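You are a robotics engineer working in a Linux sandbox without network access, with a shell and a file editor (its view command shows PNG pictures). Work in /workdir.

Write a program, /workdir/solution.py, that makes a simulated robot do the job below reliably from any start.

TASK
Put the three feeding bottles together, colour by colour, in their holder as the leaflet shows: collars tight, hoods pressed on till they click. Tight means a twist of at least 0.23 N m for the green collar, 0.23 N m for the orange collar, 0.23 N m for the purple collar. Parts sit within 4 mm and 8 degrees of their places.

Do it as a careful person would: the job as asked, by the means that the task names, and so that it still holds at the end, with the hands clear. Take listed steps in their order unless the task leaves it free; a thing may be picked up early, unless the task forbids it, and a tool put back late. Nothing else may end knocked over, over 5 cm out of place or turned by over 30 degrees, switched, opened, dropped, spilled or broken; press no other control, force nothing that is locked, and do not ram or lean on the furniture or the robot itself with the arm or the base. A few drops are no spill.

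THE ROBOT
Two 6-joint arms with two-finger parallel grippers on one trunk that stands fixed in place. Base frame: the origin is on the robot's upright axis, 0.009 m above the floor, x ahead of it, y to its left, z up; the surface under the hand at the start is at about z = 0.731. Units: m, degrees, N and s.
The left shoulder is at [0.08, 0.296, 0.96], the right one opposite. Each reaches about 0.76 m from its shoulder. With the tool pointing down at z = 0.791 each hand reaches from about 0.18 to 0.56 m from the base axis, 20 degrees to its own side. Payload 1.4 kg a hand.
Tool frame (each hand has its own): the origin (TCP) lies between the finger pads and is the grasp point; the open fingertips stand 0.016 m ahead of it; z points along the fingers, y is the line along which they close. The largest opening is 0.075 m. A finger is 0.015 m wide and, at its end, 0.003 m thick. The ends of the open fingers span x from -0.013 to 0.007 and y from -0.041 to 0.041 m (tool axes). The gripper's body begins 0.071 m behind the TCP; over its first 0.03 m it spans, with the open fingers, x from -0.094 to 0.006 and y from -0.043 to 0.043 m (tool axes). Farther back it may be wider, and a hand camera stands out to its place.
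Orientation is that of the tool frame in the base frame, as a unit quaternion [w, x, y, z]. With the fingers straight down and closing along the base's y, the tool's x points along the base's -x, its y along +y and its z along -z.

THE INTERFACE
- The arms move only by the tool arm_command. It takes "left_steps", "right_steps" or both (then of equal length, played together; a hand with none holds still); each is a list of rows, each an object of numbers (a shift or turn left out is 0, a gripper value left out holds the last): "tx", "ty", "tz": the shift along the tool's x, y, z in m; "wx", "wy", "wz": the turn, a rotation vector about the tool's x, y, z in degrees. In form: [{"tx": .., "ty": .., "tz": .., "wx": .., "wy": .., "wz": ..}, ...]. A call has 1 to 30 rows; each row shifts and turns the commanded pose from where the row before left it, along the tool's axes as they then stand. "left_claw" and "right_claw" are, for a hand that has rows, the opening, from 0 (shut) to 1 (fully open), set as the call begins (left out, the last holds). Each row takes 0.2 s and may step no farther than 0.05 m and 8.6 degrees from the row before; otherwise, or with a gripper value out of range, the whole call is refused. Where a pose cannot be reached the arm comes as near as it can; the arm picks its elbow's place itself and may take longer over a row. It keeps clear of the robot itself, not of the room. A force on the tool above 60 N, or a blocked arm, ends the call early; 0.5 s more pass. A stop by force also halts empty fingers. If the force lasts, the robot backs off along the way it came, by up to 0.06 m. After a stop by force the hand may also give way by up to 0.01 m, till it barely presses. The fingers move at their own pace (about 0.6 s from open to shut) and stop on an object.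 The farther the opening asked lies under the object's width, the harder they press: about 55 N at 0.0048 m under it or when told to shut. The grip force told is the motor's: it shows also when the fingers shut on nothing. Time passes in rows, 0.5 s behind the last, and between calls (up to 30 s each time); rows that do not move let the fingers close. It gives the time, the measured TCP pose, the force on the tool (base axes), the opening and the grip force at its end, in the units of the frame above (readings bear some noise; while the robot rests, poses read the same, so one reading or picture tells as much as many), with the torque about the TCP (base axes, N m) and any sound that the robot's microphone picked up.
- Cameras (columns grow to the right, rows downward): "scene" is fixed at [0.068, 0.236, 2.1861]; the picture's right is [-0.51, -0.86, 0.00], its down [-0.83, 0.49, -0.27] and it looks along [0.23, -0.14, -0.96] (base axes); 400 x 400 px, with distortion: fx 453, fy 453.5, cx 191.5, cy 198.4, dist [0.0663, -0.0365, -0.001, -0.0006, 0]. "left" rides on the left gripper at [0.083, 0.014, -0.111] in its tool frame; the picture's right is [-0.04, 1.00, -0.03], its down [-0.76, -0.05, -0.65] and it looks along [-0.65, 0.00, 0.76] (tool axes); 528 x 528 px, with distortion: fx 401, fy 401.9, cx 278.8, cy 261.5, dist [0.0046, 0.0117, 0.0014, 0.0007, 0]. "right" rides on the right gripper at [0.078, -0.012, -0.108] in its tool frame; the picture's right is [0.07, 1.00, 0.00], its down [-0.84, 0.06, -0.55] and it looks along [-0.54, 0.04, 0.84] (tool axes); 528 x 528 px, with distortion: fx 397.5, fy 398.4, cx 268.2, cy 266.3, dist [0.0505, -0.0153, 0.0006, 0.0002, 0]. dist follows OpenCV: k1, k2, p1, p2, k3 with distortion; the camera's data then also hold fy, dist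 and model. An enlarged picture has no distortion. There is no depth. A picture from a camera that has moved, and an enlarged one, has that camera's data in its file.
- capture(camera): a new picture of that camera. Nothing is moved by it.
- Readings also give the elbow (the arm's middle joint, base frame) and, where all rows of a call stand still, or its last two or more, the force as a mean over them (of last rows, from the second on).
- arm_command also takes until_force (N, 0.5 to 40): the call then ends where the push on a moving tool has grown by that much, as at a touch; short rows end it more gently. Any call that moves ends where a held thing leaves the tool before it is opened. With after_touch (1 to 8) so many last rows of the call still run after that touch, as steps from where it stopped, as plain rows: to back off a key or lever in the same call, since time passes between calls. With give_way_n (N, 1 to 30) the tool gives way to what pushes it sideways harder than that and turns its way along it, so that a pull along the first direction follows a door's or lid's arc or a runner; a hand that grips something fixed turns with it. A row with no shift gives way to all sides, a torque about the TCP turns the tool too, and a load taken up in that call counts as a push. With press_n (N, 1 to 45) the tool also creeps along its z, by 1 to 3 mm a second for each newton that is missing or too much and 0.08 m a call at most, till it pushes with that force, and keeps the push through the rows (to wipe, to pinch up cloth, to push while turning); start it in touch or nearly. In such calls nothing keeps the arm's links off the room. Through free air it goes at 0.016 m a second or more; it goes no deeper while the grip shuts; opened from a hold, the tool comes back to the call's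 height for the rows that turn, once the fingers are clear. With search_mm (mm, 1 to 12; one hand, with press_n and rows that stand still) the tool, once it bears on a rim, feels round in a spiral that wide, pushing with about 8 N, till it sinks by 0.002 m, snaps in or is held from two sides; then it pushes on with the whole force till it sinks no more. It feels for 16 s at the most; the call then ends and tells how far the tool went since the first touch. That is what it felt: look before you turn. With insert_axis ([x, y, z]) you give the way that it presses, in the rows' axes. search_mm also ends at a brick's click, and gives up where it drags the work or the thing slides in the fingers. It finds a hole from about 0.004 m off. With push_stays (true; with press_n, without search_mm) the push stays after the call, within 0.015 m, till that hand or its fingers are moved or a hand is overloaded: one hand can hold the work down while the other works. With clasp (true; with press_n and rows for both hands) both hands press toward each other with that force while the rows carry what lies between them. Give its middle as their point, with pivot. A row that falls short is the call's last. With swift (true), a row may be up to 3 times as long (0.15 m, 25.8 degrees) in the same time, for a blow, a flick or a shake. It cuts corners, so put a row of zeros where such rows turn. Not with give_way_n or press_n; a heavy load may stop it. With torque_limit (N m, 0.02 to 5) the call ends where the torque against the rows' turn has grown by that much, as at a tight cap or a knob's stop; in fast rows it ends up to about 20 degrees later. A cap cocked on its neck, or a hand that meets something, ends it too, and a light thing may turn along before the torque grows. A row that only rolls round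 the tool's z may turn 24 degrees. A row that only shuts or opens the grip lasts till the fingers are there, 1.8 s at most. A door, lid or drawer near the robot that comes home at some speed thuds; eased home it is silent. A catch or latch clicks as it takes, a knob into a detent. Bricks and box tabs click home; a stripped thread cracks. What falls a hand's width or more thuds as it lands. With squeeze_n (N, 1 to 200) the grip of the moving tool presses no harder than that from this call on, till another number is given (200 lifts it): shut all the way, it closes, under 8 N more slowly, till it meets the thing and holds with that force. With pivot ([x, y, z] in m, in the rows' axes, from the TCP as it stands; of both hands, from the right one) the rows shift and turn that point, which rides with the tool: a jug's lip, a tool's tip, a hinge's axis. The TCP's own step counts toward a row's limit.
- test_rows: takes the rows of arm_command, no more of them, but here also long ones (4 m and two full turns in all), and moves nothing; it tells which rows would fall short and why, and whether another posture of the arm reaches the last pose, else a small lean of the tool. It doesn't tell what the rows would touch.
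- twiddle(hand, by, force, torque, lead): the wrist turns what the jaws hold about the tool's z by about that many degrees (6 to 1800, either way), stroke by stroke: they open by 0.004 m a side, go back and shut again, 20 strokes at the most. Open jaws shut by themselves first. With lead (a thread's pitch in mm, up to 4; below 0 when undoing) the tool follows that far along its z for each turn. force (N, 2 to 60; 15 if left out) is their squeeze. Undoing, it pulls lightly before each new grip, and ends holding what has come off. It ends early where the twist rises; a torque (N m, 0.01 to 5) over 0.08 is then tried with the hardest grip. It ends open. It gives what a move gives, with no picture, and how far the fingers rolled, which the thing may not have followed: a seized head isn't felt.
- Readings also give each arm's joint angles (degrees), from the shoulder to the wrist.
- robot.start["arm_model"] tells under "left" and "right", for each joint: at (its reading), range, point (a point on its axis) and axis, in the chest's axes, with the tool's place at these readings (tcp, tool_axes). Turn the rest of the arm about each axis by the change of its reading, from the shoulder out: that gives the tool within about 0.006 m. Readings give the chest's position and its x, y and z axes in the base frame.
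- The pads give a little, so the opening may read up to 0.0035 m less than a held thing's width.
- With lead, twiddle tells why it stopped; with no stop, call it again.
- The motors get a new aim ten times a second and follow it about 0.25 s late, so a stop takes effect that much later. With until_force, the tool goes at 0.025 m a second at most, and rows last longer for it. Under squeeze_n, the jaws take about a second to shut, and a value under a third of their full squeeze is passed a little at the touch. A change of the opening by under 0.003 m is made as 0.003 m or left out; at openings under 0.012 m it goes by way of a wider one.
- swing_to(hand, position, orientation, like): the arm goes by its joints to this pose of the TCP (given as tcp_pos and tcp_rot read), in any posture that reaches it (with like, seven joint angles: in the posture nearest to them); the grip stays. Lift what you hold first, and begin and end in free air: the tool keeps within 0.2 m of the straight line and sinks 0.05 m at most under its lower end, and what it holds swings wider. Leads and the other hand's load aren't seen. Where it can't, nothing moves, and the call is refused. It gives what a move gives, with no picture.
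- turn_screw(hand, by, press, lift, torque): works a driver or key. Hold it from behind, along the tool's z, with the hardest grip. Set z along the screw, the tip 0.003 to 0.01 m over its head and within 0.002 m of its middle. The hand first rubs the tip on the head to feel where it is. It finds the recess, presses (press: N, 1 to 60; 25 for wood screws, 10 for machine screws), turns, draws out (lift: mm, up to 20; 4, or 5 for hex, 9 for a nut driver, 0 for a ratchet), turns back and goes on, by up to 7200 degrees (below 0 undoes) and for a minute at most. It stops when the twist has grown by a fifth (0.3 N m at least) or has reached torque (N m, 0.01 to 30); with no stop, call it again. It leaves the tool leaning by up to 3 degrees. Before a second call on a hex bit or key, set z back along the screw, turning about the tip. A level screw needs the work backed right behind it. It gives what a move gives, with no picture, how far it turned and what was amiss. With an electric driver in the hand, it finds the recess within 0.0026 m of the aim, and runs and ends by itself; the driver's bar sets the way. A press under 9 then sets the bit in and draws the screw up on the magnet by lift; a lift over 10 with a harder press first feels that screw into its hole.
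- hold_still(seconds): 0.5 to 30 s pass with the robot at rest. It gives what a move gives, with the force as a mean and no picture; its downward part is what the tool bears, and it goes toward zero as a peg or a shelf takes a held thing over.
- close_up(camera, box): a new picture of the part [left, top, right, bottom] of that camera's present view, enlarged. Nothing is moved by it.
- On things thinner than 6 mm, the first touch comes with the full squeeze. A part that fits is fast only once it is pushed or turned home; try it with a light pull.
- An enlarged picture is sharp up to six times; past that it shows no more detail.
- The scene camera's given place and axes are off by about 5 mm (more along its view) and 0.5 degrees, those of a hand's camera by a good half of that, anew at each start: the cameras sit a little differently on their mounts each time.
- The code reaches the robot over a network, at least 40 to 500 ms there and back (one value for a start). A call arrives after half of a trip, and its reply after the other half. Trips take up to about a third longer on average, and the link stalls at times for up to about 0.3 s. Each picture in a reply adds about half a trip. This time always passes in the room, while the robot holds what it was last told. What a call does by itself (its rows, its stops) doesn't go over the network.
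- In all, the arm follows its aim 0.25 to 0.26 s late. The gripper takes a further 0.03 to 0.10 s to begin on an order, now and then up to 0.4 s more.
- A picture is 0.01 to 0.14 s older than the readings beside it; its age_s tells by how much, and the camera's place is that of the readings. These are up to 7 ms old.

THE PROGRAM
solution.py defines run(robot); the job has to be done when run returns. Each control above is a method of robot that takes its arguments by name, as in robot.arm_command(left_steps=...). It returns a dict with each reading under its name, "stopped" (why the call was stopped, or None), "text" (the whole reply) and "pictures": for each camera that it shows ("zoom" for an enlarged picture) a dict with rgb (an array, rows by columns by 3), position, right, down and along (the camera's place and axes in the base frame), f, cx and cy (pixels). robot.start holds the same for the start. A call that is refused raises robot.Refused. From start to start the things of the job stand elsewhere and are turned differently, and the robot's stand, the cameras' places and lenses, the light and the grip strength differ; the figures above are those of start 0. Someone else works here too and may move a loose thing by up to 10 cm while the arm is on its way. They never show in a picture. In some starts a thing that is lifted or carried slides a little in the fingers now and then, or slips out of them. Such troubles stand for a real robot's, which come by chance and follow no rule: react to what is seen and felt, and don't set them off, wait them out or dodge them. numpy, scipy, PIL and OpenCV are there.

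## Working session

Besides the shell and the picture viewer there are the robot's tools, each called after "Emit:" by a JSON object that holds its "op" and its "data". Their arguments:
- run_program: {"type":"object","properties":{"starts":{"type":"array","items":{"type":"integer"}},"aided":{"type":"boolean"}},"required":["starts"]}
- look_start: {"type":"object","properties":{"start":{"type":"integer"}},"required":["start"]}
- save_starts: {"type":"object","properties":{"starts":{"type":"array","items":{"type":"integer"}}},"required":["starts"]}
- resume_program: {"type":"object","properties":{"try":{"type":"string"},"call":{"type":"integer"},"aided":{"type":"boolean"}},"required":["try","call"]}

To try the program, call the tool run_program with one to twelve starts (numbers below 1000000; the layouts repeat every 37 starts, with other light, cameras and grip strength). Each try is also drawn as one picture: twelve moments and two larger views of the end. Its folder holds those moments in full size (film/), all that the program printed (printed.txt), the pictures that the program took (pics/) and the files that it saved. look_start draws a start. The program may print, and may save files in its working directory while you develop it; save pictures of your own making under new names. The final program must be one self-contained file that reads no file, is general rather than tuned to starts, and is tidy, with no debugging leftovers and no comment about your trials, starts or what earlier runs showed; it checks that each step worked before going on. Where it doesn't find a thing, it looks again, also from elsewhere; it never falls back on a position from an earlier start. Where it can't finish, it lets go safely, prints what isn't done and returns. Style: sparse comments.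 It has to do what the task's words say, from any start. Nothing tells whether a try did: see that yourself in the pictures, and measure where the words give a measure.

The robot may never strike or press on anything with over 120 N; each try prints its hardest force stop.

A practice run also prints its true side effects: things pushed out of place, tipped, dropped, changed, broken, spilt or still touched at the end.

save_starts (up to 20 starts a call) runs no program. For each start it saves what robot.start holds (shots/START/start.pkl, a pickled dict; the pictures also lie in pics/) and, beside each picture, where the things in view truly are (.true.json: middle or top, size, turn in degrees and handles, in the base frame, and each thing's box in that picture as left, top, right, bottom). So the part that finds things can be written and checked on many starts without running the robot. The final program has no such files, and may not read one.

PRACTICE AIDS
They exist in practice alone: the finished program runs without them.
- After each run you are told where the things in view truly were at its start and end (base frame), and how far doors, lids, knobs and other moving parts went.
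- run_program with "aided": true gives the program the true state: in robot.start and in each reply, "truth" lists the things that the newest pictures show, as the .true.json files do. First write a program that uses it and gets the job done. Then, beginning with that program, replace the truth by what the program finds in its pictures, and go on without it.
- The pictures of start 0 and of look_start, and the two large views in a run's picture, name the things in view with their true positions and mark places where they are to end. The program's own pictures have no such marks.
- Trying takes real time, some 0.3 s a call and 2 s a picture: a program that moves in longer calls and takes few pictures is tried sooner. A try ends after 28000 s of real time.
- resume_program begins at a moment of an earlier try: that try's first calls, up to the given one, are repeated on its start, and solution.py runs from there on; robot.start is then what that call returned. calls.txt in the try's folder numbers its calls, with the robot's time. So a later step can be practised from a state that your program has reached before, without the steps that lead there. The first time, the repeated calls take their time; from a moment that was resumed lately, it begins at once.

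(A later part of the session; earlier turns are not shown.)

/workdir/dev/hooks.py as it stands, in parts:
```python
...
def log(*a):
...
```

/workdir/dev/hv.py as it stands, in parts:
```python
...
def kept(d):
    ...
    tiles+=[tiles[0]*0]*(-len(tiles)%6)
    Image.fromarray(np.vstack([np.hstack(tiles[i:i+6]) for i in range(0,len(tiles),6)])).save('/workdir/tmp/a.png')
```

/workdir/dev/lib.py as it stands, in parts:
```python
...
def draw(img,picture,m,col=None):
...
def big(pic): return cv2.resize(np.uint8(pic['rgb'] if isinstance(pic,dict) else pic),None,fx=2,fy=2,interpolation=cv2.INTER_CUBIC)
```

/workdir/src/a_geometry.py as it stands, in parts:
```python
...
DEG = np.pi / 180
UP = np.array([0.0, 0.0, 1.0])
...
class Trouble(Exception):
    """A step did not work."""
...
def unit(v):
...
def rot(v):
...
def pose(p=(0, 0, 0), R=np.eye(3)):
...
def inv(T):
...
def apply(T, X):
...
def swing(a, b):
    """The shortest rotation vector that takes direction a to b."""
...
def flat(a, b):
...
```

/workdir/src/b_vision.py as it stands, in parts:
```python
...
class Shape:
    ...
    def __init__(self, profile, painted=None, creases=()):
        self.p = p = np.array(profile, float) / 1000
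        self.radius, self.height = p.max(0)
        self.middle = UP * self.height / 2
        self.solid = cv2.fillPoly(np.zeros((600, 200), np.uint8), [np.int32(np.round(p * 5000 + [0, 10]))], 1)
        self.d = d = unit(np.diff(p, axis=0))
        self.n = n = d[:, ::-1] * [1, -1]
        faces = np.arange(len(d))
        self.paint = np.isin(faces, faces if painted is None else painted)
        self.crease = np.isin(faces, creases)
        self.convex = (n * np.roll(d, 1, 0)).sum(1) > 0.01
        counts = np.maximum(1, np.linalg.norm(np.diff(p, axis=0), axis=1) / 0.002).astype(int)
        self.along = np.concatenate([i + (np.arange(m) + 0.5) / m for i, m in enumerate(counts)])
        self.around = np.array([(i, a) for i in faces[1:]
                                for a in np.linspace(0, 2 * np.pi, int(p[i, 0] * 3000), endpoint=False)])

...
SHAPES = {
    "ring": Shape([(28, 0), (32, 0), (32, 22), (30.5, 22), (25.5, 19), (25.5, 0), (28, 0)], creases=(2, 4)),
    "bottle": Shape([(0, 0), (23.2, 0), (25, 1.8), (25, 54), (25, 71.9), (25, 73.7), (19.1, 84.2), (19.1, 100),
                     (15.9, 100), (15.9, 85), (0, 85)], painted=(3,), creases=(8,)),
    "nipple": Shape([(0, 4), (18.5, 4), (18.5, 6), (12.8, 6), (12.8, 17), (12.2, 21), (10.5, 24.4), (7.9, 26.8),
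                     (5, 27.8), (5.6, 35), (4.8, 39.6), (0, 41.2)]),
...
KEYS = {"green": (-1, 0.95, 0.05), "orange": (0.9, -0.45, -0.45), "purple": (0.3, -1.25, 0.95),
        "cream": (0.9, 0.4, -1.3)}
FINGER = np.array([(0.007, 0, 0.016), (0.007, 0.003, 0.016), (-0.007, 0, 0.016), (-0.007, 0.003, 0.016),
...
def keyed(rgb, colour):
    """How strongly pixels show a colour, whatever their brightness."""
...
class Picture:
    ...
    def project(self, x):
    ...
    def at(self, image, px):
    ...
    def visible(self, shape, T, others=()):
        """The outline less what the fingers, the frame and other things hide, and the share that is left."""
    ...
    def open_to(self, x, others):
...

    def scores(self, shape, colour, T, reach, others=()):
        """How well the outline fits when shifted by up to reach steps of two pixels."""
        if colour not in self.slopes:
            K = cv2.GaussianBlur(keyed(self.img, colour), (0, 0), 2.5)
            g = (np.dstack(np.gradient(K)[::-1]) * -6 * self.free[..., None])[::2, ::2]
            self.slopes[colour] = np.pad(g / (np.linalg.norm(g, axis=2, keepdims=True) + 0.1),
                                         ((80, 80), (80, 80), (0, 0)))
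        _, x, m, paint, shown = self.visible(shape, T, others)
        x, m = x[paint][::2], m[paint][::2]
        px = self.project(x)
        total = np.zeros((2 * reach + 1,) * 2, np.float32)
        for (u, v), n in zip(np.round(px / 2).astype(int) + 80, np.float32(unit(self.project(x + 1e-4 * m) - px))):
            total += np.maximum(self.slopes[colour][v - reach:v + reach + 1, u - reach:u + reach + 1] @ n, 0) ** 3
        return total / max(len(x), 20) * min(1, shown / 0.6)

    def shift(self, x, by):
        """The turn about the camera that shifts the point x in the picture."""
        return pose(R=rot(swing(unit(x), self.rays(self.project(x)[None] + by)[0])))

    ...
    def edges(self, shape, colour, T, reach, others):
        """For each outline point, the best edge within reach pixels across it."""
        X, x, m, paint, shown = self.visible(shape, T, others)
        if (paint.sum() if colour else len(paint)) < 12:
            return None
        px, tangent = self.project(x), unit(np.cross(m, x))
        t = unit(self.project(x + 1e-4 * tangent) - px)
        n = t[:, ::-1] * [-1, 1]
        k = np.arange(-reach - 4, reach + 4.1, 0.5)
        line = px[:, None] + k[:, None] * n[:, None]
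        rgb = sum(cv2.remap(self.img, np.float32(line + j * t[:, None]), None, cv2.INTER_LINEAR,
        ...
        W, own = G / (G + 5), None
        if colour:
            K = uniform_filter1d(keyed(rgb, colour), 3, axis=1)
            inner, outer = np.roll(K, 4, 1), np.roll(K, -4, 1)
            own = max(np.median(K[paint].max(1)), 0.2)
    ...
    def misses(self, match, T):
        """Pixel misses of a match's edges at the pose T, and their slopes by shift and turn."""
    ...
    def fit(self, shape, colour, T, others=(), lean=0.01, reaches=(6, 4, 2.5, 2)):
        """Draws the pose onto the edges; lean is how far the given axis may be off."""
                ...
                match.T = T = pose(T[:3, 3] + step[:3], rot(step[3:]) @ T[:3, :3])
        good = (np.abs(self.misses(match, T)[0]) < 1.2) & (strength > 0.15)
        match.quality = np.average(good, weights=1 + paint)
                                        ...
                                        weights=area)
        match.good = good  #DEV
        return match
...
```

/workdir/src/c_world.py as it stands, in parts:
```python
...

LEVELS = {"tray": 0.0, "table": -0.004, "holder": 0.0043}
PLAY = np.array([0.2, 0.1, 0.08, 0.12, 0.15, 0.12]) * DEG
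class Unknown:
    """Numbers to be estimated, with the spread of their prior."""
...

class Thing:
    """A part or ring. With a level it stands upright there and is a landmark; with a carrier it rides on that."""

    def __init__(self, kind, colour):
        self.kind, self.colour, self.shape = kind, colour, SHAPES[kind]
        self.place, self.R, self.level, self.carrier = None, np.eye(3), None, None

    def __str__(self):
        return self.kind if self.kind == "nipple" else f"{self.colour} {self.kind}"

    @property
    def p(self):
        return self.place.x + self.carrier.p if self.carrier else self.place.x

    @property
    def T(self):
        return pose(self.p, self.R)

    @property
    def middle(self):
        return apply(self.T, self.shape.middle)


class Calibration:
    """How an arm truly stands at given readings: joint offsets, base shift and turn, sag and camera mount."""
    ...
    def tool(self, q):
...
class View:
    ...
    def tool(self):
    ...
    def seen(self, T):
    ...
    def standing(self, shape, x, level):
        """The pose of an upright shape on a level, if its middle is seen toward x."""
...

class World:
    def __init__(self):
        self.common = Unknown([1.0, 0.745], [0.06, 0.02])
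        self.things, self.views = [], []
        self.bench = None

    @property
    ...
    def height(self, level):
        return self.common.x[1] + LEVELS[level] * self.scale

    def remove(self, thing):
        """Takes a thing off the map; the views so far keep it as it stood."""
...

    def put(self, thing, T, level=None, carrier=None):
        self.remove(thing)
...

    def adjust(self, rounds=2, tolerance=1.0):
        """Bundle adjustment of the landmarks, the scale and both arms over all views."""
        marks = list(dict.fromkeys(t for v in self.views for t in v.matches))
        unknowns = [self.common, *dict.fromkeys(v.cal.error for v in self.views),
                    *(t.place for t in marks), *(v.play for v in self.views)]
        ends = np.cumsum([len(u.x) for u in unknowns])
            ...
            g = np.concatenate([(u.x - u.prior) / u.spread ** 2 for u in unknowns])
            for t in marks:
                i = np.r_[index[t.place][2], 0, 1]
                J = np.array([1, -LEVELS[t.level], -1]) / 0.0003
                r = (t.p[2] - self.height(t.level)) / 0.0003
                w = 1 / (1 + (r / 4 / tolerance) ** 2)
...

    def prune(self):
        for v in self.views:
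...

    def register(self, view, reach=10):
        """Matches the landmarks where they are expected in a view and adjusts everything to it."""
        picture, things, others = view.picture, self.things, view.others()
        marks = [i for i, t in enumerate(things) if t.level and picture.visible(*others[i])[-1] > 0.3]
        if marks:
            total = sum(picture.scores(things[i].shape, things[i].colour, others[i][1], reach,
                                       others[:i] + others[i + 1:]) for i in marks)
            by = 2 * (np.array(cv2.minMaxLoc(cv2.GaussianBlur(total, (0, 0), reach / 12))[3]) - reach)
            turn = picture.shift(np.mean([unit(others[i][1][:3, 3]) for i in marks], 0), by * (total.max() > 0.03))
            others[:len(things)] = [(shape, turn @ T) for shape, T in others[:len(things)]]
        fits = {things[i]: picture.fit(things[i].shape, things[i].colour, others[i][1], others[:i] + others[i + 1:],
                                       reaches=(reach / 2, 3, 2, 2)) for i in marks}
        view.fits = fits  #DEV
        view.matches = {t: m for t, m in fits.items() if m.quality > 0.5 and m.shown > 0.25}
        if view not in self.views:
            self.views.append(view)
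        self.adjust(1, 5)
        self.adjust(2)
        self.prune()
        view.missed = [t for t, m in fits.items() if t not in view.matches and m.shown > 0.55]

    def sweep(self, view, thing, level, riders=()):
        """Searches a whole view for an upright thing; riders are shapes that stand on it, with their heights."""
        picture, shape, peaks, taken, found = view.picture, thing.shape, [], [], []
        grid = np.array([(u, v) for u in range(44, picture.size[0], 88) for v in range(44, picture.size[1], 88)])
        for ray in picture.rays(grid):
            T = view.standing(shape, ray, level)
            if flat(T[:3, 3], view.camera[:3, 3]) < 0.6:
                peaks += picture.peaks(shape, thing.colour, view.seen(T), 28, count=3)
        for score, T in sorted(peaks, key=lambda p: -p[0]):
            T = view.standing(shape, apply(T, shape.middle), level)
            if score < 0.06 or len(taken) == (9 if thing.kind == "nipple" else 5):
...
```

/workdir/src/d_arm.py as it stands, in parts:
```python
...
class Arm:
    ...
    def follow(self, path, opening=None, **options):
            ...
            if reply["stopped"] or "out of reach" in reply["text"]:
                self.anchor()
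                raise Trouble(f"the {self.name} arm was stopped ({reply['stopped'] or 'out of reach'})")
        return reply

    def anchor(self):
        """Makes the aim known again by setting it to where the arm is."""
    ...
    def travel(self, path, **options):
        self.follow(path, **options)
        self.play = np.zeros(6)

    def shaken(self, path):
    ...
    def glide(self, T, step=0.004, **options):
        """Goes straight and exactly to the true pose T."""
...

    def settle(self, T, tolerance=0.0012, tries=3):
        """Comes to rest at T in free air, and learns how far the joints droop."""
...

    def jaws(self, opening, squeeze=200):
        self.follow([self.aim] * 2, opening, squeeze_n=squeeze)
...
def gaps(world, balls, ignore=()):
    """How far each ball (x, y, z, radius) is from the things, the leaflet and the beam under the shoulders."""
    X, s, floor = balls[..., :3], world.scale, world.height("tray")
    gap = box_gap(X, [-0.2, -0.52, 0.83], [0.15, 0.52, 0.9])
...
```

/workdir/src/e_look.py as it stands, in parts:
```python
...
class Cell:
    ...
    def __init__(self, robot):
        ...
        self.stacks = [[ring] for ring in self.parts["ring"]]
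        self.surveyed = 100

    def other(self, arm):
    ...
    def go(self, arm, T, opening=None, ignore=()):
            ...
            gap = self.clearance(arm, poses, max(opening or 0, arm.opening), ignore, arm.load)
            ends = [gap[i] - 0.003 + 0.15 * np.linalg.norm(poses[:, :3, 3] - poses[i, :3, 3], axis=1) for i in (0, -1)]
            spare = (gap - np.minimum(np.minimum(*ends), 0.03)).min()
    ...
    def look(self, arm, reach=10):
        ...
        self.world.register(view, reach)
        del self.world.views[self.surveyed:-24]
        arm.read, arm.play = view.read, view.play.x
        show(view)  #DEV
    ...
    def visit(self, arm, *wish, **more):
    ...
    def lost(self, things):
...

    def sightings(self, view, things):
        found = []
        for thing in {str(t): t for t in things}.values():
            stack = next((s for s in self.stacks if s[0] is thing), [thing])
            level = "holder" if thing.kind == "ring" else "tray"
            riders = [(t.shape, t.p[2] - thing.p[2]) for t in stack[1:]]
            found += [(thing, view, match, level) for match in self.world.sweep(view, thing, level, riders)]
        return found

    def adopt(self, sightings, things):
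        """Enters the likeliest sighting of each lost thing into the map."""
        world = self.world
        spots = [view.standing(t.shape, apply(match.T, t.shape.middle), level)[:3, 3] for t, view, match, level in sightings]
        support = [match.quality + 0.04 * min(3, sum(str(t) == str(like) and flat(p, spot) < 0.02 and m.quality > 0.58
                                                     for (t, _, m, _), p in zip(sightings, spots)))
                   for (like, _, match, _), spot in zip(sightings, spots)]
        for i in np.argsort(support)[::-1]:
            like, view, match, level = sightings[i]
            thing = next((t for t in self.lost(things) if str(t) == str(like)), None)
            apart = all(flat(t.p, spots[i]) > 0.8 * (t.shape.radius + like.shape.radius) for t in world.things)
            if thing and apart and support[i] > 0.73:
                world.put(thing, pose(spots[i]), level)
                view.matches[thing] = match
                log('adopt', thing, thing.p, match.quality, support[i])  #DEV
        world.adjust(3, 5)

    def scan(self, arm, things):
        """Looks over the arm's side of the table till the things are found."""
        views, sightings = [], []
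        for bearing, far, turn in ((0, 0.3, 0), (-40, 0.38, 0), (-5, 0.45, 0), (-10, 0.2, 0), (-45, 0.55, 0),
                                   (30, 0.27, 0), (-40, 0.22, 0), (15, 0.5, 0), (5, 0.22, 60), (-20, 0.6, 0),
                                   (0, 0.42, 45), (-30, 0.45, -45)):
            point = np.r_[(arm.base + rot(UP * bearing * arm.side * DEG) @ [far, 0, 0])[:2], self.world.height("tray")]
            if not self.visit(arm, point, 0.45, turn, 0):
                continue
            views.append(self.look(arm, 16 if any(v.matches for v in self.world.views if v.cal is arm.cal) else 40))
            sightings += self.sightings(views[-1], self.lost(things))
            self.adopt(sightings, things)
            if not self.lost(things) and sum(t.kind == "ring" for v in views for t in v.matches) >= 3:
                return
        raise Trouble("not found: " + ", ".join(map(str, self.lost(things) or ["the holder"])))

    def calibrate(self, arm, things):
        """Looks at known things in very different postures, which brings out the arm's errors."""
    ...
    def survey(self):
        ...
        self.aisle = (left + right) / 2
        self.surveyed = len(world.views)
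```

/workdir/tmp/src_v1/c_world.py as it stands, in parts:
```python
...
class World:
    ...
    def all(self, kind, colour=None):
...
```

```bash
cd /workdir; cp -r src tmp/src_v2; ./T 024_start36 60 200 "xxx" | head -90; ./T 024_start12 100 400 | head -60
```

```text
[62 112.5] view gr:0.68/0.2 or:0.87/0.2 pr:0.82/0.2 oh:0.94!0.1 ph:0.71/0.2 [0.07 -0.01 0. 0.01 0.03 0.01]
[62 112.5] T bottle [0.426, 0.103] z0.79 yaw-150.0 tilt0 
[62 112.5] held green bottle None 0.9538 0.8212 [-0.129 -0.184 0.473] [-0.068 -0.167 0.006]
[62 112.5] held green bottle green 0.7348 0.8212 [-0.083 -0.178 0.484] [-0.074 -0.126 0.007]
[63 116.4] settle [-1.77 1.4 -1.87] [0.1 -0.01 0.77 -0.1 -0.2 -0.11]
[64 119.4] settle [-0.87 0.2 -2.47] [0.01 0.26 0.6 -0.15 -0.1 0.08]
[65 123.2] settle [1.62 -0.3 1.92] [0.11 -0.12 0.34 -0.24 -0.14 -0.01]
[67 131.2] push 0 err [-0.032 -0.299 -0.331] [-0.1 -0. 0.1] gap 0.009 F [-1.1 1. 2.4] M [-0.07 0.07 -0.01] open 39.4 32.9
[71 139.3] view gr:0.68/0.2 or:0.92/0.2 pr:0.86/0.2 ph:0.80/1.1 gb:0.82/0.3 [-0.01 -0.02 0.02 0.04 0.02 0.03]
[71 139.3] misfit green bottle 0.9618 0.8613 [-0.148 -0.314 0.207] [-0.257 0.034 0.]
[71 139.3] plan orange bottle 0.2617
[71 139.3] hover left orange bottle [0.403 0.43 0.746] 0.0 [20.3 27.2 100.2 44.2 1.1 -0.2]
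[75 148.4] view ob:0.91/0.3 pb:0.85/0.2 [-0.03 0.03 -0.01 -0.01 -0.01 0.03]
[77 156.2] settle [-0.31 0.534 0.768] [0.16 -0.11 0.44 -0.07 -0.15 -0.01]
[78 158.1] shut 0.0406 gap 0.002 F [-0.1 0.6 0.7] M [0.03 0.02 -0.03] open 39.0 32.9
[79 158.1] T bottle [0.401, 0.432] z0.745 yaw132.0 tilt0 
[80 162.1] hover left orange bottle [0.424 0.016 0.75] 0.0127 [-37.6 47.9 64.1 59.3 0.2 -0.8]
[81 162.1] tight route -0.0069
[84 172.1] view gr:0.54!0.2 or:0.89/0.2 pr:0.78/0.2 oh:0.98/0.9 oc:0.91/0.2 gc:0.96/0.2 gh:0.91/1.2 gb:0.49!0.5 [0.08 -0. 0.02 0.01 0.01 -0.01]
[84 172.1] T bottle [0.422, 0.019] z0.788 yaw73.0 tilt1 
[84 172.1] held orange bottle None 0.9115 0.8225 [-0.658 -0.271 0.211] [-0.017 -0.391 0.003]
[84 172.1] held orange bottle orange 0.8725 0.8225 [-0.65 -0.262 0.217] [-0.02 -0.38 0.004]
[85 176.3] settle [-0.2 -0.27 -1.23] [0.09 0.12 0.47 -0.2 -0.26 -0.03]
[86 180.1] settle [-0.94 -0.55 -2.25] [-0.11 0.08 0.87 -0.52 0.1 0.24]
[88 188.1] push 0 err [-0.353 0.476 -0.325] [0.1 0.1 -0.] gap 0.010 F [-1.1 0.3 3.1] M [-0.07 0. 0.] open 39.0 33.1
[92 196.4] view gr:0.59!0.2 or:0.87/0.2 pr:0.76/0.2 oc:0.96/0.2 gc:0.97/0.2 gb:0.45!0.5 ob:0.89/0.2 [0.05 0.02 -0.01 -0.05 0.04 -0.06]
[92 196.4] misfit orange bottle 0.9679 0.854 [0.246 -0.247 0.174] [-0.206 -0.222 0.]
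[92 196.4] plan purple bottle 1.2487
[92 196.4] hover left purple bottle [0.381 0.332 0.746] 0.0 [5.3 10.5 124.3 26.9 1. -0.3]
[96 204.3] view pb:0.89/0.2 [-0.04 0.03 -0. -0.02 0.04 -0.01]
[98 212.0] settle [1.96 0.66 2.26] [0.12 0.01 -0. 0.06 -0.13 0.01]
[99 215.0] settle [0.19 -0.351 -0.058] [-0.01 0.06 0.34 -0.18 -0.09 0.03]
[100 217.2] shut 0.0406 gap 0.002 F [-1. -0.2 3.1] M [-0.05 -0.02 0.01] open 39.7 31.6
[101 217.2] T bottle [0.379, 0.334] z0.745 yaw-60.0 tilt0 
[102 221.2] hover left purple bottle [0.421 -0.067 0.75] 0.2752 [-45.1 50.7 59.9 50.5 0.1 -0.7]
[103 221.2] tight route -0.006
[107 232.9] view pr:0.50/0.3 pc:0.55/0.2 oc:0.98/0.2 gc:0.96/0.2 ph:0.00!0.0 ob:0.77/0.2 [0.06 0.01 -0. -0.04 0.05 -0.09]
[107 232.9] T bottle [0.42, -0.063] z0.784 yaw-111.0 tilt1 
[107 232.9] held purple bottle None 0.8648 0.8429 [-1.13 0.13 0.93] [-0.125 -0.635 0.045]
[107 232.9] held purple bottle purple 0.8128 0.8429 [-1.17 0.13 1.01] [-0.123 -0.638 0.045]
[108 236.8] settle [-0.219 0.21 -0.196] [0.08 0.28 -0.06 0.25 -0.23 0.12]
[109 240.5] settle [-0.23 -0.61 -2.89] [-0.08 0.4 0.34 -0.33 0.06 0.16]
[111 248.5] push 0 err [-0.639 0.721 -0.948] [0.2 -0. 0.1] gap 0.015 F [-1.6 1.4 1.7] M [-0.02 0. -0.02] open 39.7 31.6
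[115 257.1] view pr:0.48!0.6 oh:0.97/0.2 pc:0.55/0.2 oc:0.97/0.2 gc:0.96/0.2 ph:0.81/0.6 ob:0.88/0.3 pb:0.77/0.2 [-0.08 0.03 -0.02 -0.03 0.1 -0.06]
[115 257.1] misfit purple bottle 0.9623 0.8429 [-0.022 -0.169 0.172] [-0.178 -0.037 0.]
[115 257.1] CHECKPOINT bottle
[115 257.1] plan nipple 1.1295
[115 257.1] hover left nipple [0.26 0.353 0.746] 0.8795 [16.5 9.6 148.5 15.9 7.3 37.4]
[119 267.7] view cn:0.97/0.3 cn:0.82/0.4 [0.06 0.01 0.02 0.03 0. 0.01]
[121 276.0] settle [0.477 0.459 0.766] [0.12 0.07 0.13 0.05 -0.15 -0.15]
[122 278.7] shut 0.0272 gap 0.002 F [0.3 0.6 0.5] M [-0.02 -0.02 0.01] open 22.2 14.7
[123 278.7] T nipple [0.258, 0.354] z0.746 yaw-79.0 tilt0 nipple [0.27, 0.295] z0.746 yaw-164.0 tilt0 nipple [0.28, 0.239] z0.746 yaw-17.0 tilt0 
[124 282.8] hover left nipple [0.428 0.099 0.853] 0.0 [-28.5 36.5 78.4 56.5 0.4 -0.7]
[128 291.8] view gr:0.65/0.3 or:0.92/0.2 pr:0.89/0.4 oh:0.93!0.2 ph:0.71/0.3 gb:0.66/0.3 ob:0.84/0.2 pb:0.90/0.2 [-0.06 0.01 -0.04 -0.04 0. 0.02]
[128 291.8] T nipple [0.426, 0.1] z0.876 yaw-162.0 tilt0 nipple [0.27, 0.295] z0.746 yaw-164.0 tilt0 nipple [0.28, 0.239] z0.746 yaw-17.0 tilt0 
[128 291.8] held nipple None 0.5882 0.6163 [-0.282 0.436 0.326] [0.208 0.396 -0.037]
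[128 291.8] held nipple cream 0.2294 0.6163 [-0.29 0.407 0.27] [-0.149 -0.011 0.026]
[129 295.9] settle [-0.17 -0.2 -2.21] [0.02 0.25 0.59 -0.5 -0.12 0.1]
[130 299.1] settle [0.36 0.53 2.7] [0.19 0.21 -0.32 0.54 -0.29 -0.04]
[131 302.1] settle [-0.13 0.25 -3.61] [0.07 0.34 0.74 -0.66 -0.08 -0.02]
[133 309.0] push 0 err [-0.311 -0.411 -0.577] [-0.2 -0. 0.] gap 0.008 F [-1.1 0.2 0.7] M [-0.01 -0.05 0.01] open 20.6 10.3
[137 317.6] view gr:0.67/0.2 or:0.94/0.2 pr:0.89/0.3 oh:0.94/0.2 ph:0.69/0.3 ob:0.86/0.2 pb:0.79/0.2 gb:0.60/0.3 [0.09 0.02 -0.03 -0.06 0.02 0.06]
[137 317.6] misfit nipple 0.9 1.0 [-1.35 0.8 1.48] [-0.106 -0.322 0.]
[137 317.6] plan nipple 2.8354
[137 317.6] hover left nipple [0.272 0.293 0.746] 2.2729 [-2.7 9.1 148.8 19. 14.9 69.7]
[141 328.2] view cn:0.89/0.3 cn:0.89/0.3 [0.01 0. 0.01 0.02 -0.02 0.01]
[143 336.5] settle [1.32 -0.02 1.06] [0.09 0.08 0.12 -0.06 -0.16 -0.28]
[144 339.5] settle [-0.171 -0.746 0.641] [-0.19 -0.07 0.35 -0.04 -0.05 0.08]
[145 342.5] shut 0.0272 gap 0.002 F [-0.4 -0.1 1.6] M [0. -0.01 0.01] open 21.8 17.1
[146 342.5] T nipple [0.426, 0.101] z0.852 yaw-162.0 tilt0 nipple [0.27, 0.295] z0.745 yaw-163.0 tilt0 nipple [0.28, 0.239] z0.746 yaw-17.0 tilt0 
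[147 346.4] hover left nipple [0.424 0.017 0.852] 0.0 [-37.6 41.1 70.9 54.4 0.2 -0.7]
[151 356.9] view gr:0.89!0.1 or:0.91/0.2 pr:0.65/0.4 oh:0.75/0.2 oc:0.92/0.2 gc:0.97/0.2 ph:0.66/0.5 gh:0.57/0.2 ob:0.88/0.2 pb:0.83/0.2 gb:0.28!0.4 [-0.05 0. -0.03 -0.07 0.07 -0.01]
[151 356.9] T nipple [0.426, 0.101] z0.852 yaw-162.0 tilt0 nipple [0.423, 0.02] z0.878 yaw91.0 tilt0 nipple [0.28, 0.239] z0.746 yaw-17.0 tilt0 
[151 356.9] held nipple None 0.6923 0.6163 [-0.83 0.99 1.92] [-0.895 0.184 0.239]
[151 356.9] held nipple cream 0.3966 0.6163 [-1.19 0.8 2.15] [-0.479 0.025 0.128]
[152 360.9] settle [-0.39 1.13 0.51] [0.1 0.3 -0.16 0.57 -0.15 0.01]
[153 363.9] settle [0.595 0.552 -0.342] [0.09 0.18 0.22 -0.01 -0.01 -0.]
[154 367.3] settle [-0.18 0.03 -1.23] [0.04 0.1 0.59 -0.34 -0.07 0.09]
[156 374.6] push 0 err [-0.73 0.9 -1.95] [0.1 0.1 0.1] gap 0.010 F [0.5 0.4 1.9] M [0.02 0.06 0.01] open 21.1 9.9
[160 383.3] view gr:1.00!0.0 or:0.87/0.2 pr:0.67/0.3 oh:0.95/0.9 oc:0.95/0.2 gc:0.96/0.2 ph:0.78!0.2 gh:0.91/1.5 pb:0.79/0.2 gb:0.00!0.3 ob:0.83/0.3 [-0.09 0.01 -0.01 -0.09 0.04 -0.03]
[160 383.3] misfit nipple 0.9815 1.0 [-0.71 1.11 1.04] [-0.192 -0.331 0.]
[160 383.3] plan nipple 2.25
[160 383.3] hover right nipple [0.281 0.238 0.746] 0.0 [68.5 62.2 58.9 26.8 0.5 1.5]
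[167 402.1] view cn:0.81/0.3 [-0.04 0. -0. -0.01 -0.02 0.01]
[169 410.4] settle [1.52 1.36 0.47] [-0.04 0.58 -0.96 0.63 -0.15 0.14]
[170 413.4] settle [-0.8 -2.4 -6.3] [0.02 0.91 -0.3 0.43 -0.15 0.06]
[171 416.4] settle [-1.63 -0.36 -2.5] [0.13 0.36 0.53 -0.46 -0.07 -0.03]
[172 418.4] shut 0.0272 gap 0.006 F [-0.1 -0.8 0.] M [0. -0.04 -0.01] open 32.0 6.7
[173 419.7] TROUBLE the nipple wasnt gripped right
[173 419.7] CHECKPOINT trouble
[102 212.8] push 0 err [-0.112 -0.084 -0.089] [0.2 -0.2 -0.2] gap 0.011 F [-0.3 0. 1.7] M [0.01 0.04 0.01] open 39.8 31.1
[106 221.4] view or:0.96!0.2 pr:0.80/0.1 ob:0.91/0.2 [0.03 0.01 0. 0. 0.09 -0.01]
[106 221.4] misfit orange bottle 0.9715 0.8686 [-0.01 -0.128 0.046] [-0.101 -0.007 0.]
[106 221.4] plan purple bottle 1.5625
[106 221.4] hover left purple bottle [0.423 0.396 0.746] 0.0 [14.7 18. 116. 25.3 1.7 0.1]
[110 229.7] view pb:0.91/0.2 [0.01 0.05 0.01 -0.04 -0.01 0.]
[113 239.6] shut 0.0408 gap 0.002 F [-0.1 0.4 2.1] M [-0.02 -0.03 0.01] open 40.0 31.9
[114 239.6] T bottle [0.412, 0.402] z0.746 yaw99.0 tilt1 
[115 242.3] >> arm_command stopped in row 6 (left hand): the held thing left the tool; the commanded pose is now the measured one [stopped in row 6 (left hand): the held thing left the tool;
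[116 243.3] TROUBLE the left arm was stopped (stopped in row 6 (left hand): the held thing left the tool; the commanded pose is now the measured one)
[116 243.3] CHECKPOINT trouble
[116 243.3] hover left purple bottle [0.445 -0.045 0.751] 0.0 [-40.9 46.4 69.1 43.2 1.1 -0.9]
[117 243.3] tight route -0.0043
[120 253.0] view oh:0.75/0.2 pc:0.88/0.2 ph:0.58/0.2 gh:0.60!0.5 [-0.06 -0.01 0.01 -0.01 0. -0.04]
[120 253.0] T bottle [0.409, 0.4] z0.746 yaw98.0 tilt0 
[120 253.0] held purple bottle None 0.5336 0.6643 [1.46 -0.48 -1.89] [0.409 0.69 -0.194]
[120 253.0] held purple bottle purple 0.0 0.6643 [0.51 -1.3 -1.59] [0.851 0.102 -0.404]
[120 253.0] TROUBLE the place for the purple bottle isnt where it was
[120 253.0] CHECKPOINT trouble
[120 253.0] Traceback (most recent call last):
[120 253.0] cpu 15.0309
```

```bash
cd /workdir; cat > tmp/ed.py <<'EOF'
import sys
def sub(f, a, b, n=1):
    p='/workdir/src/'+f if '/' not in f else f
    s=open(p).read()
    assert s.count(a)>=1, ('missing', f, a[:60])
    assert n==0 or s.count(a)==n, ('count', s.count(a), f, a[:60])
    open(p,'w').write(s.replace(a,b))
def between(f, a, b, new):
    p='/workdir/src/'+f if '/' not in f else f
    s=open(p).read()
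    assert s.count(a)==1, ('start', s.count(a), a)
    i=s.index(a); j=s.index(b,i+1) if b else len(s)
    open(p,'w').write(s[:i]+new+s[j:])
EOF
cat > tmp/e1.py <<'EOF'
from ed import *
V='b_vision.py'
between(V,'    def scores(self','    def shift(self','''    def scores(self, shape, colour, T, reach, others=()):
        """How well the outline fits when shifted by up to reach steps of two pixels."""
        _, x, m, paint, shown = self.visible(shape, T, others)
        colour = colour if paint.sum() >= 12 else None
        if colour not in self.slopes:
            K = cv2.GaussianBlur(keyed(self.img, colour), (0, 0), 2.5 if colour else 1.5)
            g = (np.dstack(np.gradient(K)[::-1]) * -6 * self.free[..., None])[::2, ::2]
            self.slopes[colour] = np.pad(g / (np.linalg.norm(g, axis=2, keepdims=True) + 0.1),
                                         ((80, 80), (80, 80), (0, 0)))
        x, m = (x[paint][::2], m[paint][::2]) if colour else (x[::2], m[::2])
        px = self.project(x)
        total = np.zeros((2 * reach + 1,) * 2, np.float32)
        for (u, v), n in zip(np.round(px / 2).astype(int) + 80, np.float32(unit(self.project(x + 1e-4 * m) - px))):
            across = self.slopes[colour][v - reach:v + reach + 1, u - reach:u + reach + 1] @ n
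            total += (np.maximum(across, 0) if colour else 0.8 * np.abs(across)) ** 3
        return total / max(len(x), 20) * min(1, shown / 0.6)

''')
sub(V,'''        "cream": (0.9, 0.4, -1.3)}''','''        "cream": (0.9, 0.4, -1.3), None: (0.33, 0.33, 0.33)}''')
sub(V,'''        if (paint.sum() if colour else len(paint)) < 12:
            return None
''','''        if len(X) < 12:
            return None
''')
sub(V,'''        if colour:
            K = uniform''','''        if colour and paint.sum() >= 12:
            K = uniform''')
between(V,'        good = (np.abs(self.misses','        match.good = good','''        good = (np.abs(self.misses(match, T)[0]) < 1.2) & (strength > (0.15 if own else 0.25))
        match.quality = np.average(good, weights=1 + paint)
        if own:
            skin, area = shape.skin(inv(T)[:3, 3])
            area = area * self.open_to(apply(T, skin), others) + 1e-12
            match.quality *= np.average(keyed(self.at(self.img, self.project(apply(T, skin))), colour) > 0.35 * own,
                                        weights=area)
        else:
            match.quality **= 2
''')
W='c_world.py'
sub(W,'LEVELS = {"tray": 0.0, "table": -0.004, "holder": 0.0043}','TRAY, TABLE, HOLDER = 0.0, -0.004, 0.0043')
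between(W,'class Thing:','class Calibration','''class Thing:
    """A part or ring. With a level it stands upright and is a landmark; the parts on a bottle share its place."""

    def __init__(self, kind, colour):
        self.kind, self.colour, self.shape = kind, colour, SHAPES[kind]
        self.place, self.rise, self.R, self.level = None, 0.0, np.eye(3), None

    def __str__(self):
        return self.kind if self.kind == "nipple" else f"{self.colour} {self.kind}"

    @property
    def p(self):
        return self.place.x + UP * self.rise

    @property
    def T(self):
        return pose(self.p, self.R)

    @property
    def middle(self):
        return apply(self.T, self.shape.middle)


''')
sub(W,'LEVELS[level] * self.scale','level * self.scale')
between(W,'    def put(self','    def adjust','''    def put(self, thing, T, level=None, spread=0.002):
        self.remove(thing)
        thing.place, thing.rise, thing.level = Unknown(T[:3, 3], [spread] * 3), 0.0, level
        thing.R = T[:3, :3] if level is None else np.eye(3)
        self.things.append(thing)

    def mount(self, thing, bottle, rise):
        self.put(thing, bottle.T, bottle.level)
        thing.place, thing.rise = bottle.place, rise * self.scale

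    def loosen(self, things):
        """Frees things that may have shifted a little from the views so far."""
        for place in dict.fromkeys(t.place for t in things):
            fresh = Unknown(place.x, [0.003] * 3)
            for thing in [t for t in self.things if t.place is place]:
                self.remove(thing)
                thing.place = fresh
                self.things.append(thing)

''')
sub(W,'''        marks = list(dict.fromkeys(t for v in self.views for t in v.matches))
        unknowns = [self.common, *dict.fromkeys(v.cal.error for v in self.views),
                    *(t.place for t in marks), *(v.play for v in self.views)]''','''        levels = {t.place: t.level for v in self.views for t in v.matches}
        unknowns = [self.common, *dict.fromkeys(v.cal.error for v in self.views), *levels,
                    *(v.play for v in self.views)]''')
sub(W,'''            for t in marks:
                i = np.r_[index[t.place][2], 0, 1]
                J = np.array([1, -LEVELS[t.level], -1]) / 0.0003
                r = (t.p[2] - self.height(t.level)) / 0.0003''','''            for place, level in levels.items():
                i = np.r_[index[place][2], 0, 1]
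                J = np.array([1, -level, -1]) / 0.0003
                r = (place.x[2] - self.height(level)) / 0.0003''')
between(W,'    def prune(self','    def sweep','''    def register(self, view, reach=10):
        """Matches the landmarks where they are expected in a view and adjusts everything to it."""
        picture, things, others = view.picture, self.things, view.others()
        marks = [i for i, t in enumerate(things) if t.level is not None and picture.visible(*others[i])[-1] > 0.25]
        if marks:
            total = sum(picture.scores(things[i].shape, things[i].colour, others[i][1], reach,
                                       others[:i] + others[i + 1:]) for i in marks)
            by = 2 * (np.array(cv2.minMaxLoc(cv2.GaussianBlur(total, (0, 0), reach / 12))[3]) - reach)
            turn = picture.shift(np.mean([unit(others[i][1][:3, 3]) for i in marks], 0), by * (total.max() > 0.03))
            others[:len(things)] = [(shape, turn @ T) for shape, T in others[:len(things)]]
        fits = {things[i]: picture.fit(things[i].shape, things[i].colour, others[i][1], others[:i] + others[i + 1:],
                                       reaches=(reach / 2, 3, 2, 2)) for i in marks}
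        view.fits = fits  #DEV
        matches = {t: m for t, m in fits.items() if m.quality > 0.5 and m.quality * m.shown > 0.15}
        if view not in self.views:
            self.views.append(view)
        view.matches = matches
        self.adjust(1, 5)
        self.adjust(2)
        shifted = [t for t, m in matches.items() if m.miss > 0.9 and m.quality > 0.7]
        if shifted and self.surveyed:
            view.matches = {}
            self.loosen(shifted)
            view.matches = matches
            self.adjust(1, 5)
            self.adjust(2)
        for v in self.views:
            v.matches = {t: m for t, m in v.matches.items() if m.miss < 1.5}
        view.missed = [t for t, m in fits.items() if m.quality < 0.45 and m.shown > 0.5]

''')
sub(W,'''        self.bench = None
''','''        self.bench, self.surveyed = None, 0
''')
for f in ('d_arm.py','e_look.py'): sub(f,'height("tray")','height(TRAY)',0)
A='d_arm.py'
sub(A,'''        self.follow(path, **options)
        self.play = np.zeros(6)
''','''        self.play = self.play * np.exp(-(np.linalg.norm(path[-1] - self.aim) / (60 * DEG)) ** 2)
        self.follow(path, **options)
''')
sub(A,'''                self.anchor()
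                raise Trouble(f"the {self.name} arm was stopped''','''                self.anchor()
                if self.load and "left the tool" in reply["text"]:
                    raise Trouble(f"the {self.load.thing} slipped out of the {self.name} hand")
                raise Trouble(f"the {self.name} arm was stopped''')
between(A,'    def settle(self','    def jaws','''    def settle(self, T, tolerance=0.0012, tries=6):
        """Comes to rest at T in free air, and learns how far the joints droop."""
        for i in range(tries):
            self.glide(T)
            self.droop = np.clip(0.7 * self.droop + 0.3 * (self.read - self.aim), -0.4 * DEG, 0.5 * DEG)
            log('settle', (self.tool[:3, 3] - T[:3, 3]) * 1000, (self.read - self.aim) / DEG)  #DEV
            if np.linalg.norm((self.tool[:3, 3] - T[:3, 3]) * [1, 1, 0.5]) < tolerance * (1 + 0.15 * i):
                break

''')
E='e_look.py'
sub(E,'''        self.surveyed = 100
''','')
sub(E,'''        del self.world.views[self.surveyed:-24]
''','''        if self.world.surveyed:
            del self.world.views[self.world.surveyed:-24]
''')
sub(E,'''        self.surveyed = len(world.views)''','''        world.surveyed = len(world.views)''')
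sub(E,'0.15 * np.linalg.norm(poses[:, :3, 3] - poses[i, :3, 3], axis=1)','0.15 * np.linalg.norm(poses[:, :2, 3] - poses[i, :2, 3], axis=1)')
between(E,'    def sightings(self','    def calibrate','''    def sightings(self, view, things):
        found = []
        for thing in {str(t): t for t in things}.values():
            level = HOLDER if thing.kind == "ring" else TRAY
            found += [(thing, view, match, level) for match in self.world.sweep(view, thing, level)]
        return found

    def adopt(self, sightings, things):
        """Enters the likeliest sighting of each lost thing into the map."""
        world = self.world
        spots = [view.standing(t.shape, apply(match.T, t.shape.middle), level)[:3, 3] for t, view, match, level in sightings]
        support = [match.quality + 0.04 * min(3, sum(str(t) == str(like) and flat(p, spot) < 0.02 and m.quality > 0.58
                                                     for (t, _, m, _), p in zip(sightings, spots)))
                   for (like, _, match, _), spot in zip(sightings, spots)]
        used = []
        for i in np.argsort(support)[::-1]:
            like, view, match, level = sightings[i]
            thing = next((t for t in self.lost(things) if str(t) == str(like)), None)
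            apart = all(flat(t.p, spots[i]) > 0.8 * (t.shape.radius + like.shape.radius) for t in world.things)
            if thing and apart and support[i] > 0.73 and not view.explains(like, match):
                world.put(thing, pose(spots[i]), level, 1.0)
                view.matches[thing] = match
                used.append(i)
                log('adopt', thing, thing.p, match.quality, support[i])  #DEV
        sightings[:] = [s for i, s in enumerate(sightings) if i not in used]
        world.adjust(3, 5)
        return bool(used)

    def scan(self, arm, things):
        """Looks over the arm's side of the table till each of the things has been seen from two places."""
        world, views, sightings = self.world, [], []
        for bearing, far, turn in ((0, 0.3, 0), (-40, 0.38, 0), (-5, 0.45, 0), (-10, 0.2, 0), (-45, 0.55, 0),
                                   (30, 0.27, 0), (-40, 0.22, 0), (15, 0.5, 0), (5, 0.22, 60), (-20, 0.6, 0),
                                   (0, 0.42, 45), (-30, 0.45, -45), (25, 0.42, -45), (-25, 0.3, 45), (40, 0.45, 0)):
            point = np.r_[(arm.base + rot(UP * bearing * arm.side * DEG) @ [far, 0, 0])[:2], world.height(TRAY)]
            unsure = [t for t in things if sum(t in v.matches for v in views) < 2]
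            if not self.lost(things):
                if not unsure:
                    return
                point, turn = unsure[0].middle, 30 * (len(views) % 3 - 1)
            if not self.visit(arm, point, 0.45 if self.lost(things) else 0.35, turn, 0):
                continue
            views.append(self.look(arm, 16 if any(v.matches for v in world.views if v.cal is arm.cal) else 40))
            for thing in world.things:
                if sum((thing in v.missed) - (thing in v.matches) for v in world.views) >= 0:
                    log('doubt', thing)  #DEV
                    world.forget(thing)
            sightings += self.sightings(views[-1], self.lost(things))
            if self.adopt(sightings, things):
                for view in views:
                    world.register(view, 16)
        if self.lost(things):
            raise Trouble("not found: " + ", ".join(map(str, self.lost(things))))

''')
sub(W,'''    def put(self''','''    def forget(self, thing):
        """Strikes out a thing that was seen by mistake."""
        for view in self.views:
            view.matches.pop(thing, None)
            view.missed = [t for t in view.missed if t is not thing]
        self.remove(thing)

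    def put(self''')
sub(W,'''

class World:''','''
    def explains(self, like, match):
        """Whether the colour of a match belongs to another thing that is known."""
        sight = unit(apply(match.T, like.shape.skin(inv(match.T)[:3, 3])[0].mean(0)))
        return any(np.linalg.norm(np.cross(sight, apply(self.seen(t.T), t.shape.painted))) < t.shape.radius
                   for t in self.world.things if t.colour == like.colour)


class World:''')
sub(V,'''        self.crease = np.isin''','''        self.painted = UP * (p[:-1, 1] + p[1:, 1])[self.paint].mean() / 2
        self.crease = np.isin''')
EOF
cd tmp && python3 e1.py; cd ..; sed -i 's/sight = unit(apply(match.T, like.shape.skin(inv(match.T)\[:3, 3\])\[0\].mean(0)))/sight = unit(apply(match.T, like.shape.painted))/' src/c_world.py; grep -n "sight =" src/c_world.py; grep -n "def experiment" -r dev tmp | head -20; ls runs | tr '\n' ' '
```

```text
135:        sight = unit(apply(match.T, like.shape.painted))
tmp/x.py:82:def experiment(robot):
002_start1 004_start5 005_start5 006_start5 007_start12 007_start3 007_start7 008_start12 009_start12 009_start19 009_start34 010_start12 010_start36 010_start7 011_start12 012_start12 013_start12 014_start12 015_start12 016_start12 016_start7 017_start12 018_start12 019_start12 020_start12 021_start12 022_start12 023_start12 024_start0 024_start12 024_start19 024_start20 024_start36 024_start7 
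```

```bash
cd /workdir/dev; cat > nq.py <<'EOF'
from hv import *
tiles=[]
for d in sys.argv[1:]:
    for n,kind,colour,T,mount,s,P,S,pic,op in kept(d):
        if kind!='nipple': continue
        print(d,n,'op',op,op/(0.0256*s)); res=[]
        for k in (1,.95,.9,.85,.8,.75,.7):
            Q=copy.copy(P); Q.squash=k
            f0=P.project; r0=P.rays
            Q.project=lambda x,k=k: f0(x*[k,1,1]); Q.rays=lambda px,k=k: unit(r0(px)/[k,1,1])
            S2=S.copy(); S2[0,3]/=k
            m=Q.fit(SHAPES[kind],None,S2,lean=.05); M=m.T.copy(); M[0,3]*=k; M[:3,3]*=s; M=mount@M
            print('  ',k,round(m.quality,2),(M[:3,3]-T[:3,3])*1000,swing(T[:3,2],M[:3,2])/DEG); res.append((m.quality,k,m,Q))
        q,k,m,Q=max(res,key=lambda r:r[0]); im=big(np.clip(255*(pic['rgb']/255.)**.6,0,255)); draw(im,Q,m)
        c=np.int32(P.project(apply(S,SHAPES[kind].middle))*2); im=im[c[1]-150:c[1]+150,c[0]-150:c[0]+150].copy(); cv2.putText(im,f'{n} {k} {q:.2f}',(4,14),0,.5,(255,255,0),1); tiles.append(im)
tiles+=[tiles[0]*0]*(-len(tiles)%4)
Image.fromarray(np.vstack([np.hstack(tiles[i:i+4]) for i in range(0,len(tiles),4)])).save('/workdir/tmp/a.png')
EOF
python3 nq.py 024_start36
```

```text
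024_start36 123 op 0.0222 0.8158406646477402
   1 0.41 [-0.211  0.597 -0.047] [-0.272 -0.432  0.048]
   0.95 0.44 [-0.889 -0.239  2.244] [ 0.124  0.901 -0.023]
   0.9 0.39 [-0.206  0.532  0.33 ] [-1.205 -0.071  0.213]
   0.85 0.53 [-0.225  0.266  0.985] [-2.208  0.779  0.389]
   0.8 0.92 [-0.308 -0.919  0.273] [ 0.189 -0.496 -0.033]
   0.75 0.5 [ 0.05  -0.709  0.15 ] [-0.059  0.179  0.01 ]
   0.7 0.37 [-0.064  0.367 -0.998] [-1.727 -1.518  0.307]
024_start36 128 op 0.0206 0.7569292870816571
   1 0.24 [-0.282  0.436  0.326] [ 0.208  0.396 -0.037]
   0.95 0.26 [-0.004  0.537 -0.228] [-0.071 -0.018  0.013]
   0.9 0.37 [0.024 1.829 0.213] [-4.333  0.545  0.766]
   0.85 0.46 [-0.224  0.573  0.441] [-2.103  0.364  0.372]
   0.8 0.86 [-0.323 -0.369 -0.312] [-0.06  -1.115  0.011]
   0.75 0.52 [-0.704  0.782  0.454] [-2.029 -0.284  0.358]
   0.7 0.35 [ 0.007  0.564 -0.745] [-1.102 -1.202  0.195]
024_start36 146 op 0.0218 0.8009834300323202
   1 0.44 [ 0.082 -0.155 -0.035] [ 0.627  0.165 -0.168]
   0.95 0.42 [ 0.147 -0.591 -0.135] [ 0.947  0.048 -0.253]
   0.9 0.46 [-0.443  0.829  0.742] [-1.893 -0.366  0.507]
   0.85 0.74 [-0.562 -0.329  1.405] [-1.012  0.167  0.27 ]
   0.8 0.85 [ 0.337 -0.198 -0.096] [-1.151  0.148  0.307]
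   0.75 0.51 [ 0.578  0.615 -0.686] [-2.332  0.083  0.623]
   0.7 0.33 [ 0.75 -0.13 -0.92] [-0.255 -0.107  0.068]
024_start36 151 op 0.021 0.771688231415716
   1 0.4 [-0.835  0.993  1.923] [-0.895  0.184  0.239]
   0.95 0.3 [-0.838  0.251  2.057] [-0.215  0.432  0.058]
   0.9 0.42 [-0.947  1.21   2.022] [-2.268 -0.369  0.606]
   0.85 0.55 [-0.617  0.222  0.604] [-2.145 -0.66   0.573]
   0.8 0.83 [ 0.305 -0.382  0.366] [-0.666  1.144  0.178]
   0.75 0.53 [ 0.392 -0.741 -0.086] [ 0.099  0.328 -0.026]
   0.7 0.31 [ 0.245 -0.306 -0.322] [-0.098 -0.374  0.026]
024_start36 183 op 0.021 0.7716845980401814
   1 0.1 [ 0.04  -1.133  0.13 ] [-0.048 -0.082  0.027]
   0.95 0.14 [-0.028  1.328  0.899] [-0.294  0.227  0.167]
   0.9 0.2 [0.299 1.323 0.448] [-1.127  0.568  0.642]
   0.85 0.31 [0.129 0.844 0.234] [-1.354 -0.014  0.772]
   0.8 0.33 [ 1.012 -0.168 -0.734] [-0.74   0.317  0.422]
   0.75 0.42 [-1.847 -0.143  1.63 ] [-1.518 -0.151  0.865]
   0.7 0.24 [ 3.739 -0.181 -5.65 ] [ 1.398  0.324 -0.796]
024_start36 188 op 0.0206 0.7569902957614797
   1 0.12 [-0.259  0.532  1.082] [-0.915  0.197  0.521]
   0.95 0.24 [0.619 0.946 0.07 ] [-0.3   -0.152  0.171]
   0.9 0.12 [-1.091  0.197  1.176] [ 0.125 -0.421 -0.071]
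   0.85 0.22 [-1.26   1.669  1.67 ] [-2.948 -0.033  1.68 ]
   0.8 0.26 [ 1.078  0.434 -0.828] [-2.27   0.245  1.294]
   0.75 0.33 [ 2.668 -0.091 -4.036] [ 0.117 -0.53  -0.066]
   0.7 0.2 [ 2.071 -0.424 -3.556] [-1.117 -0.458  0.636]
```

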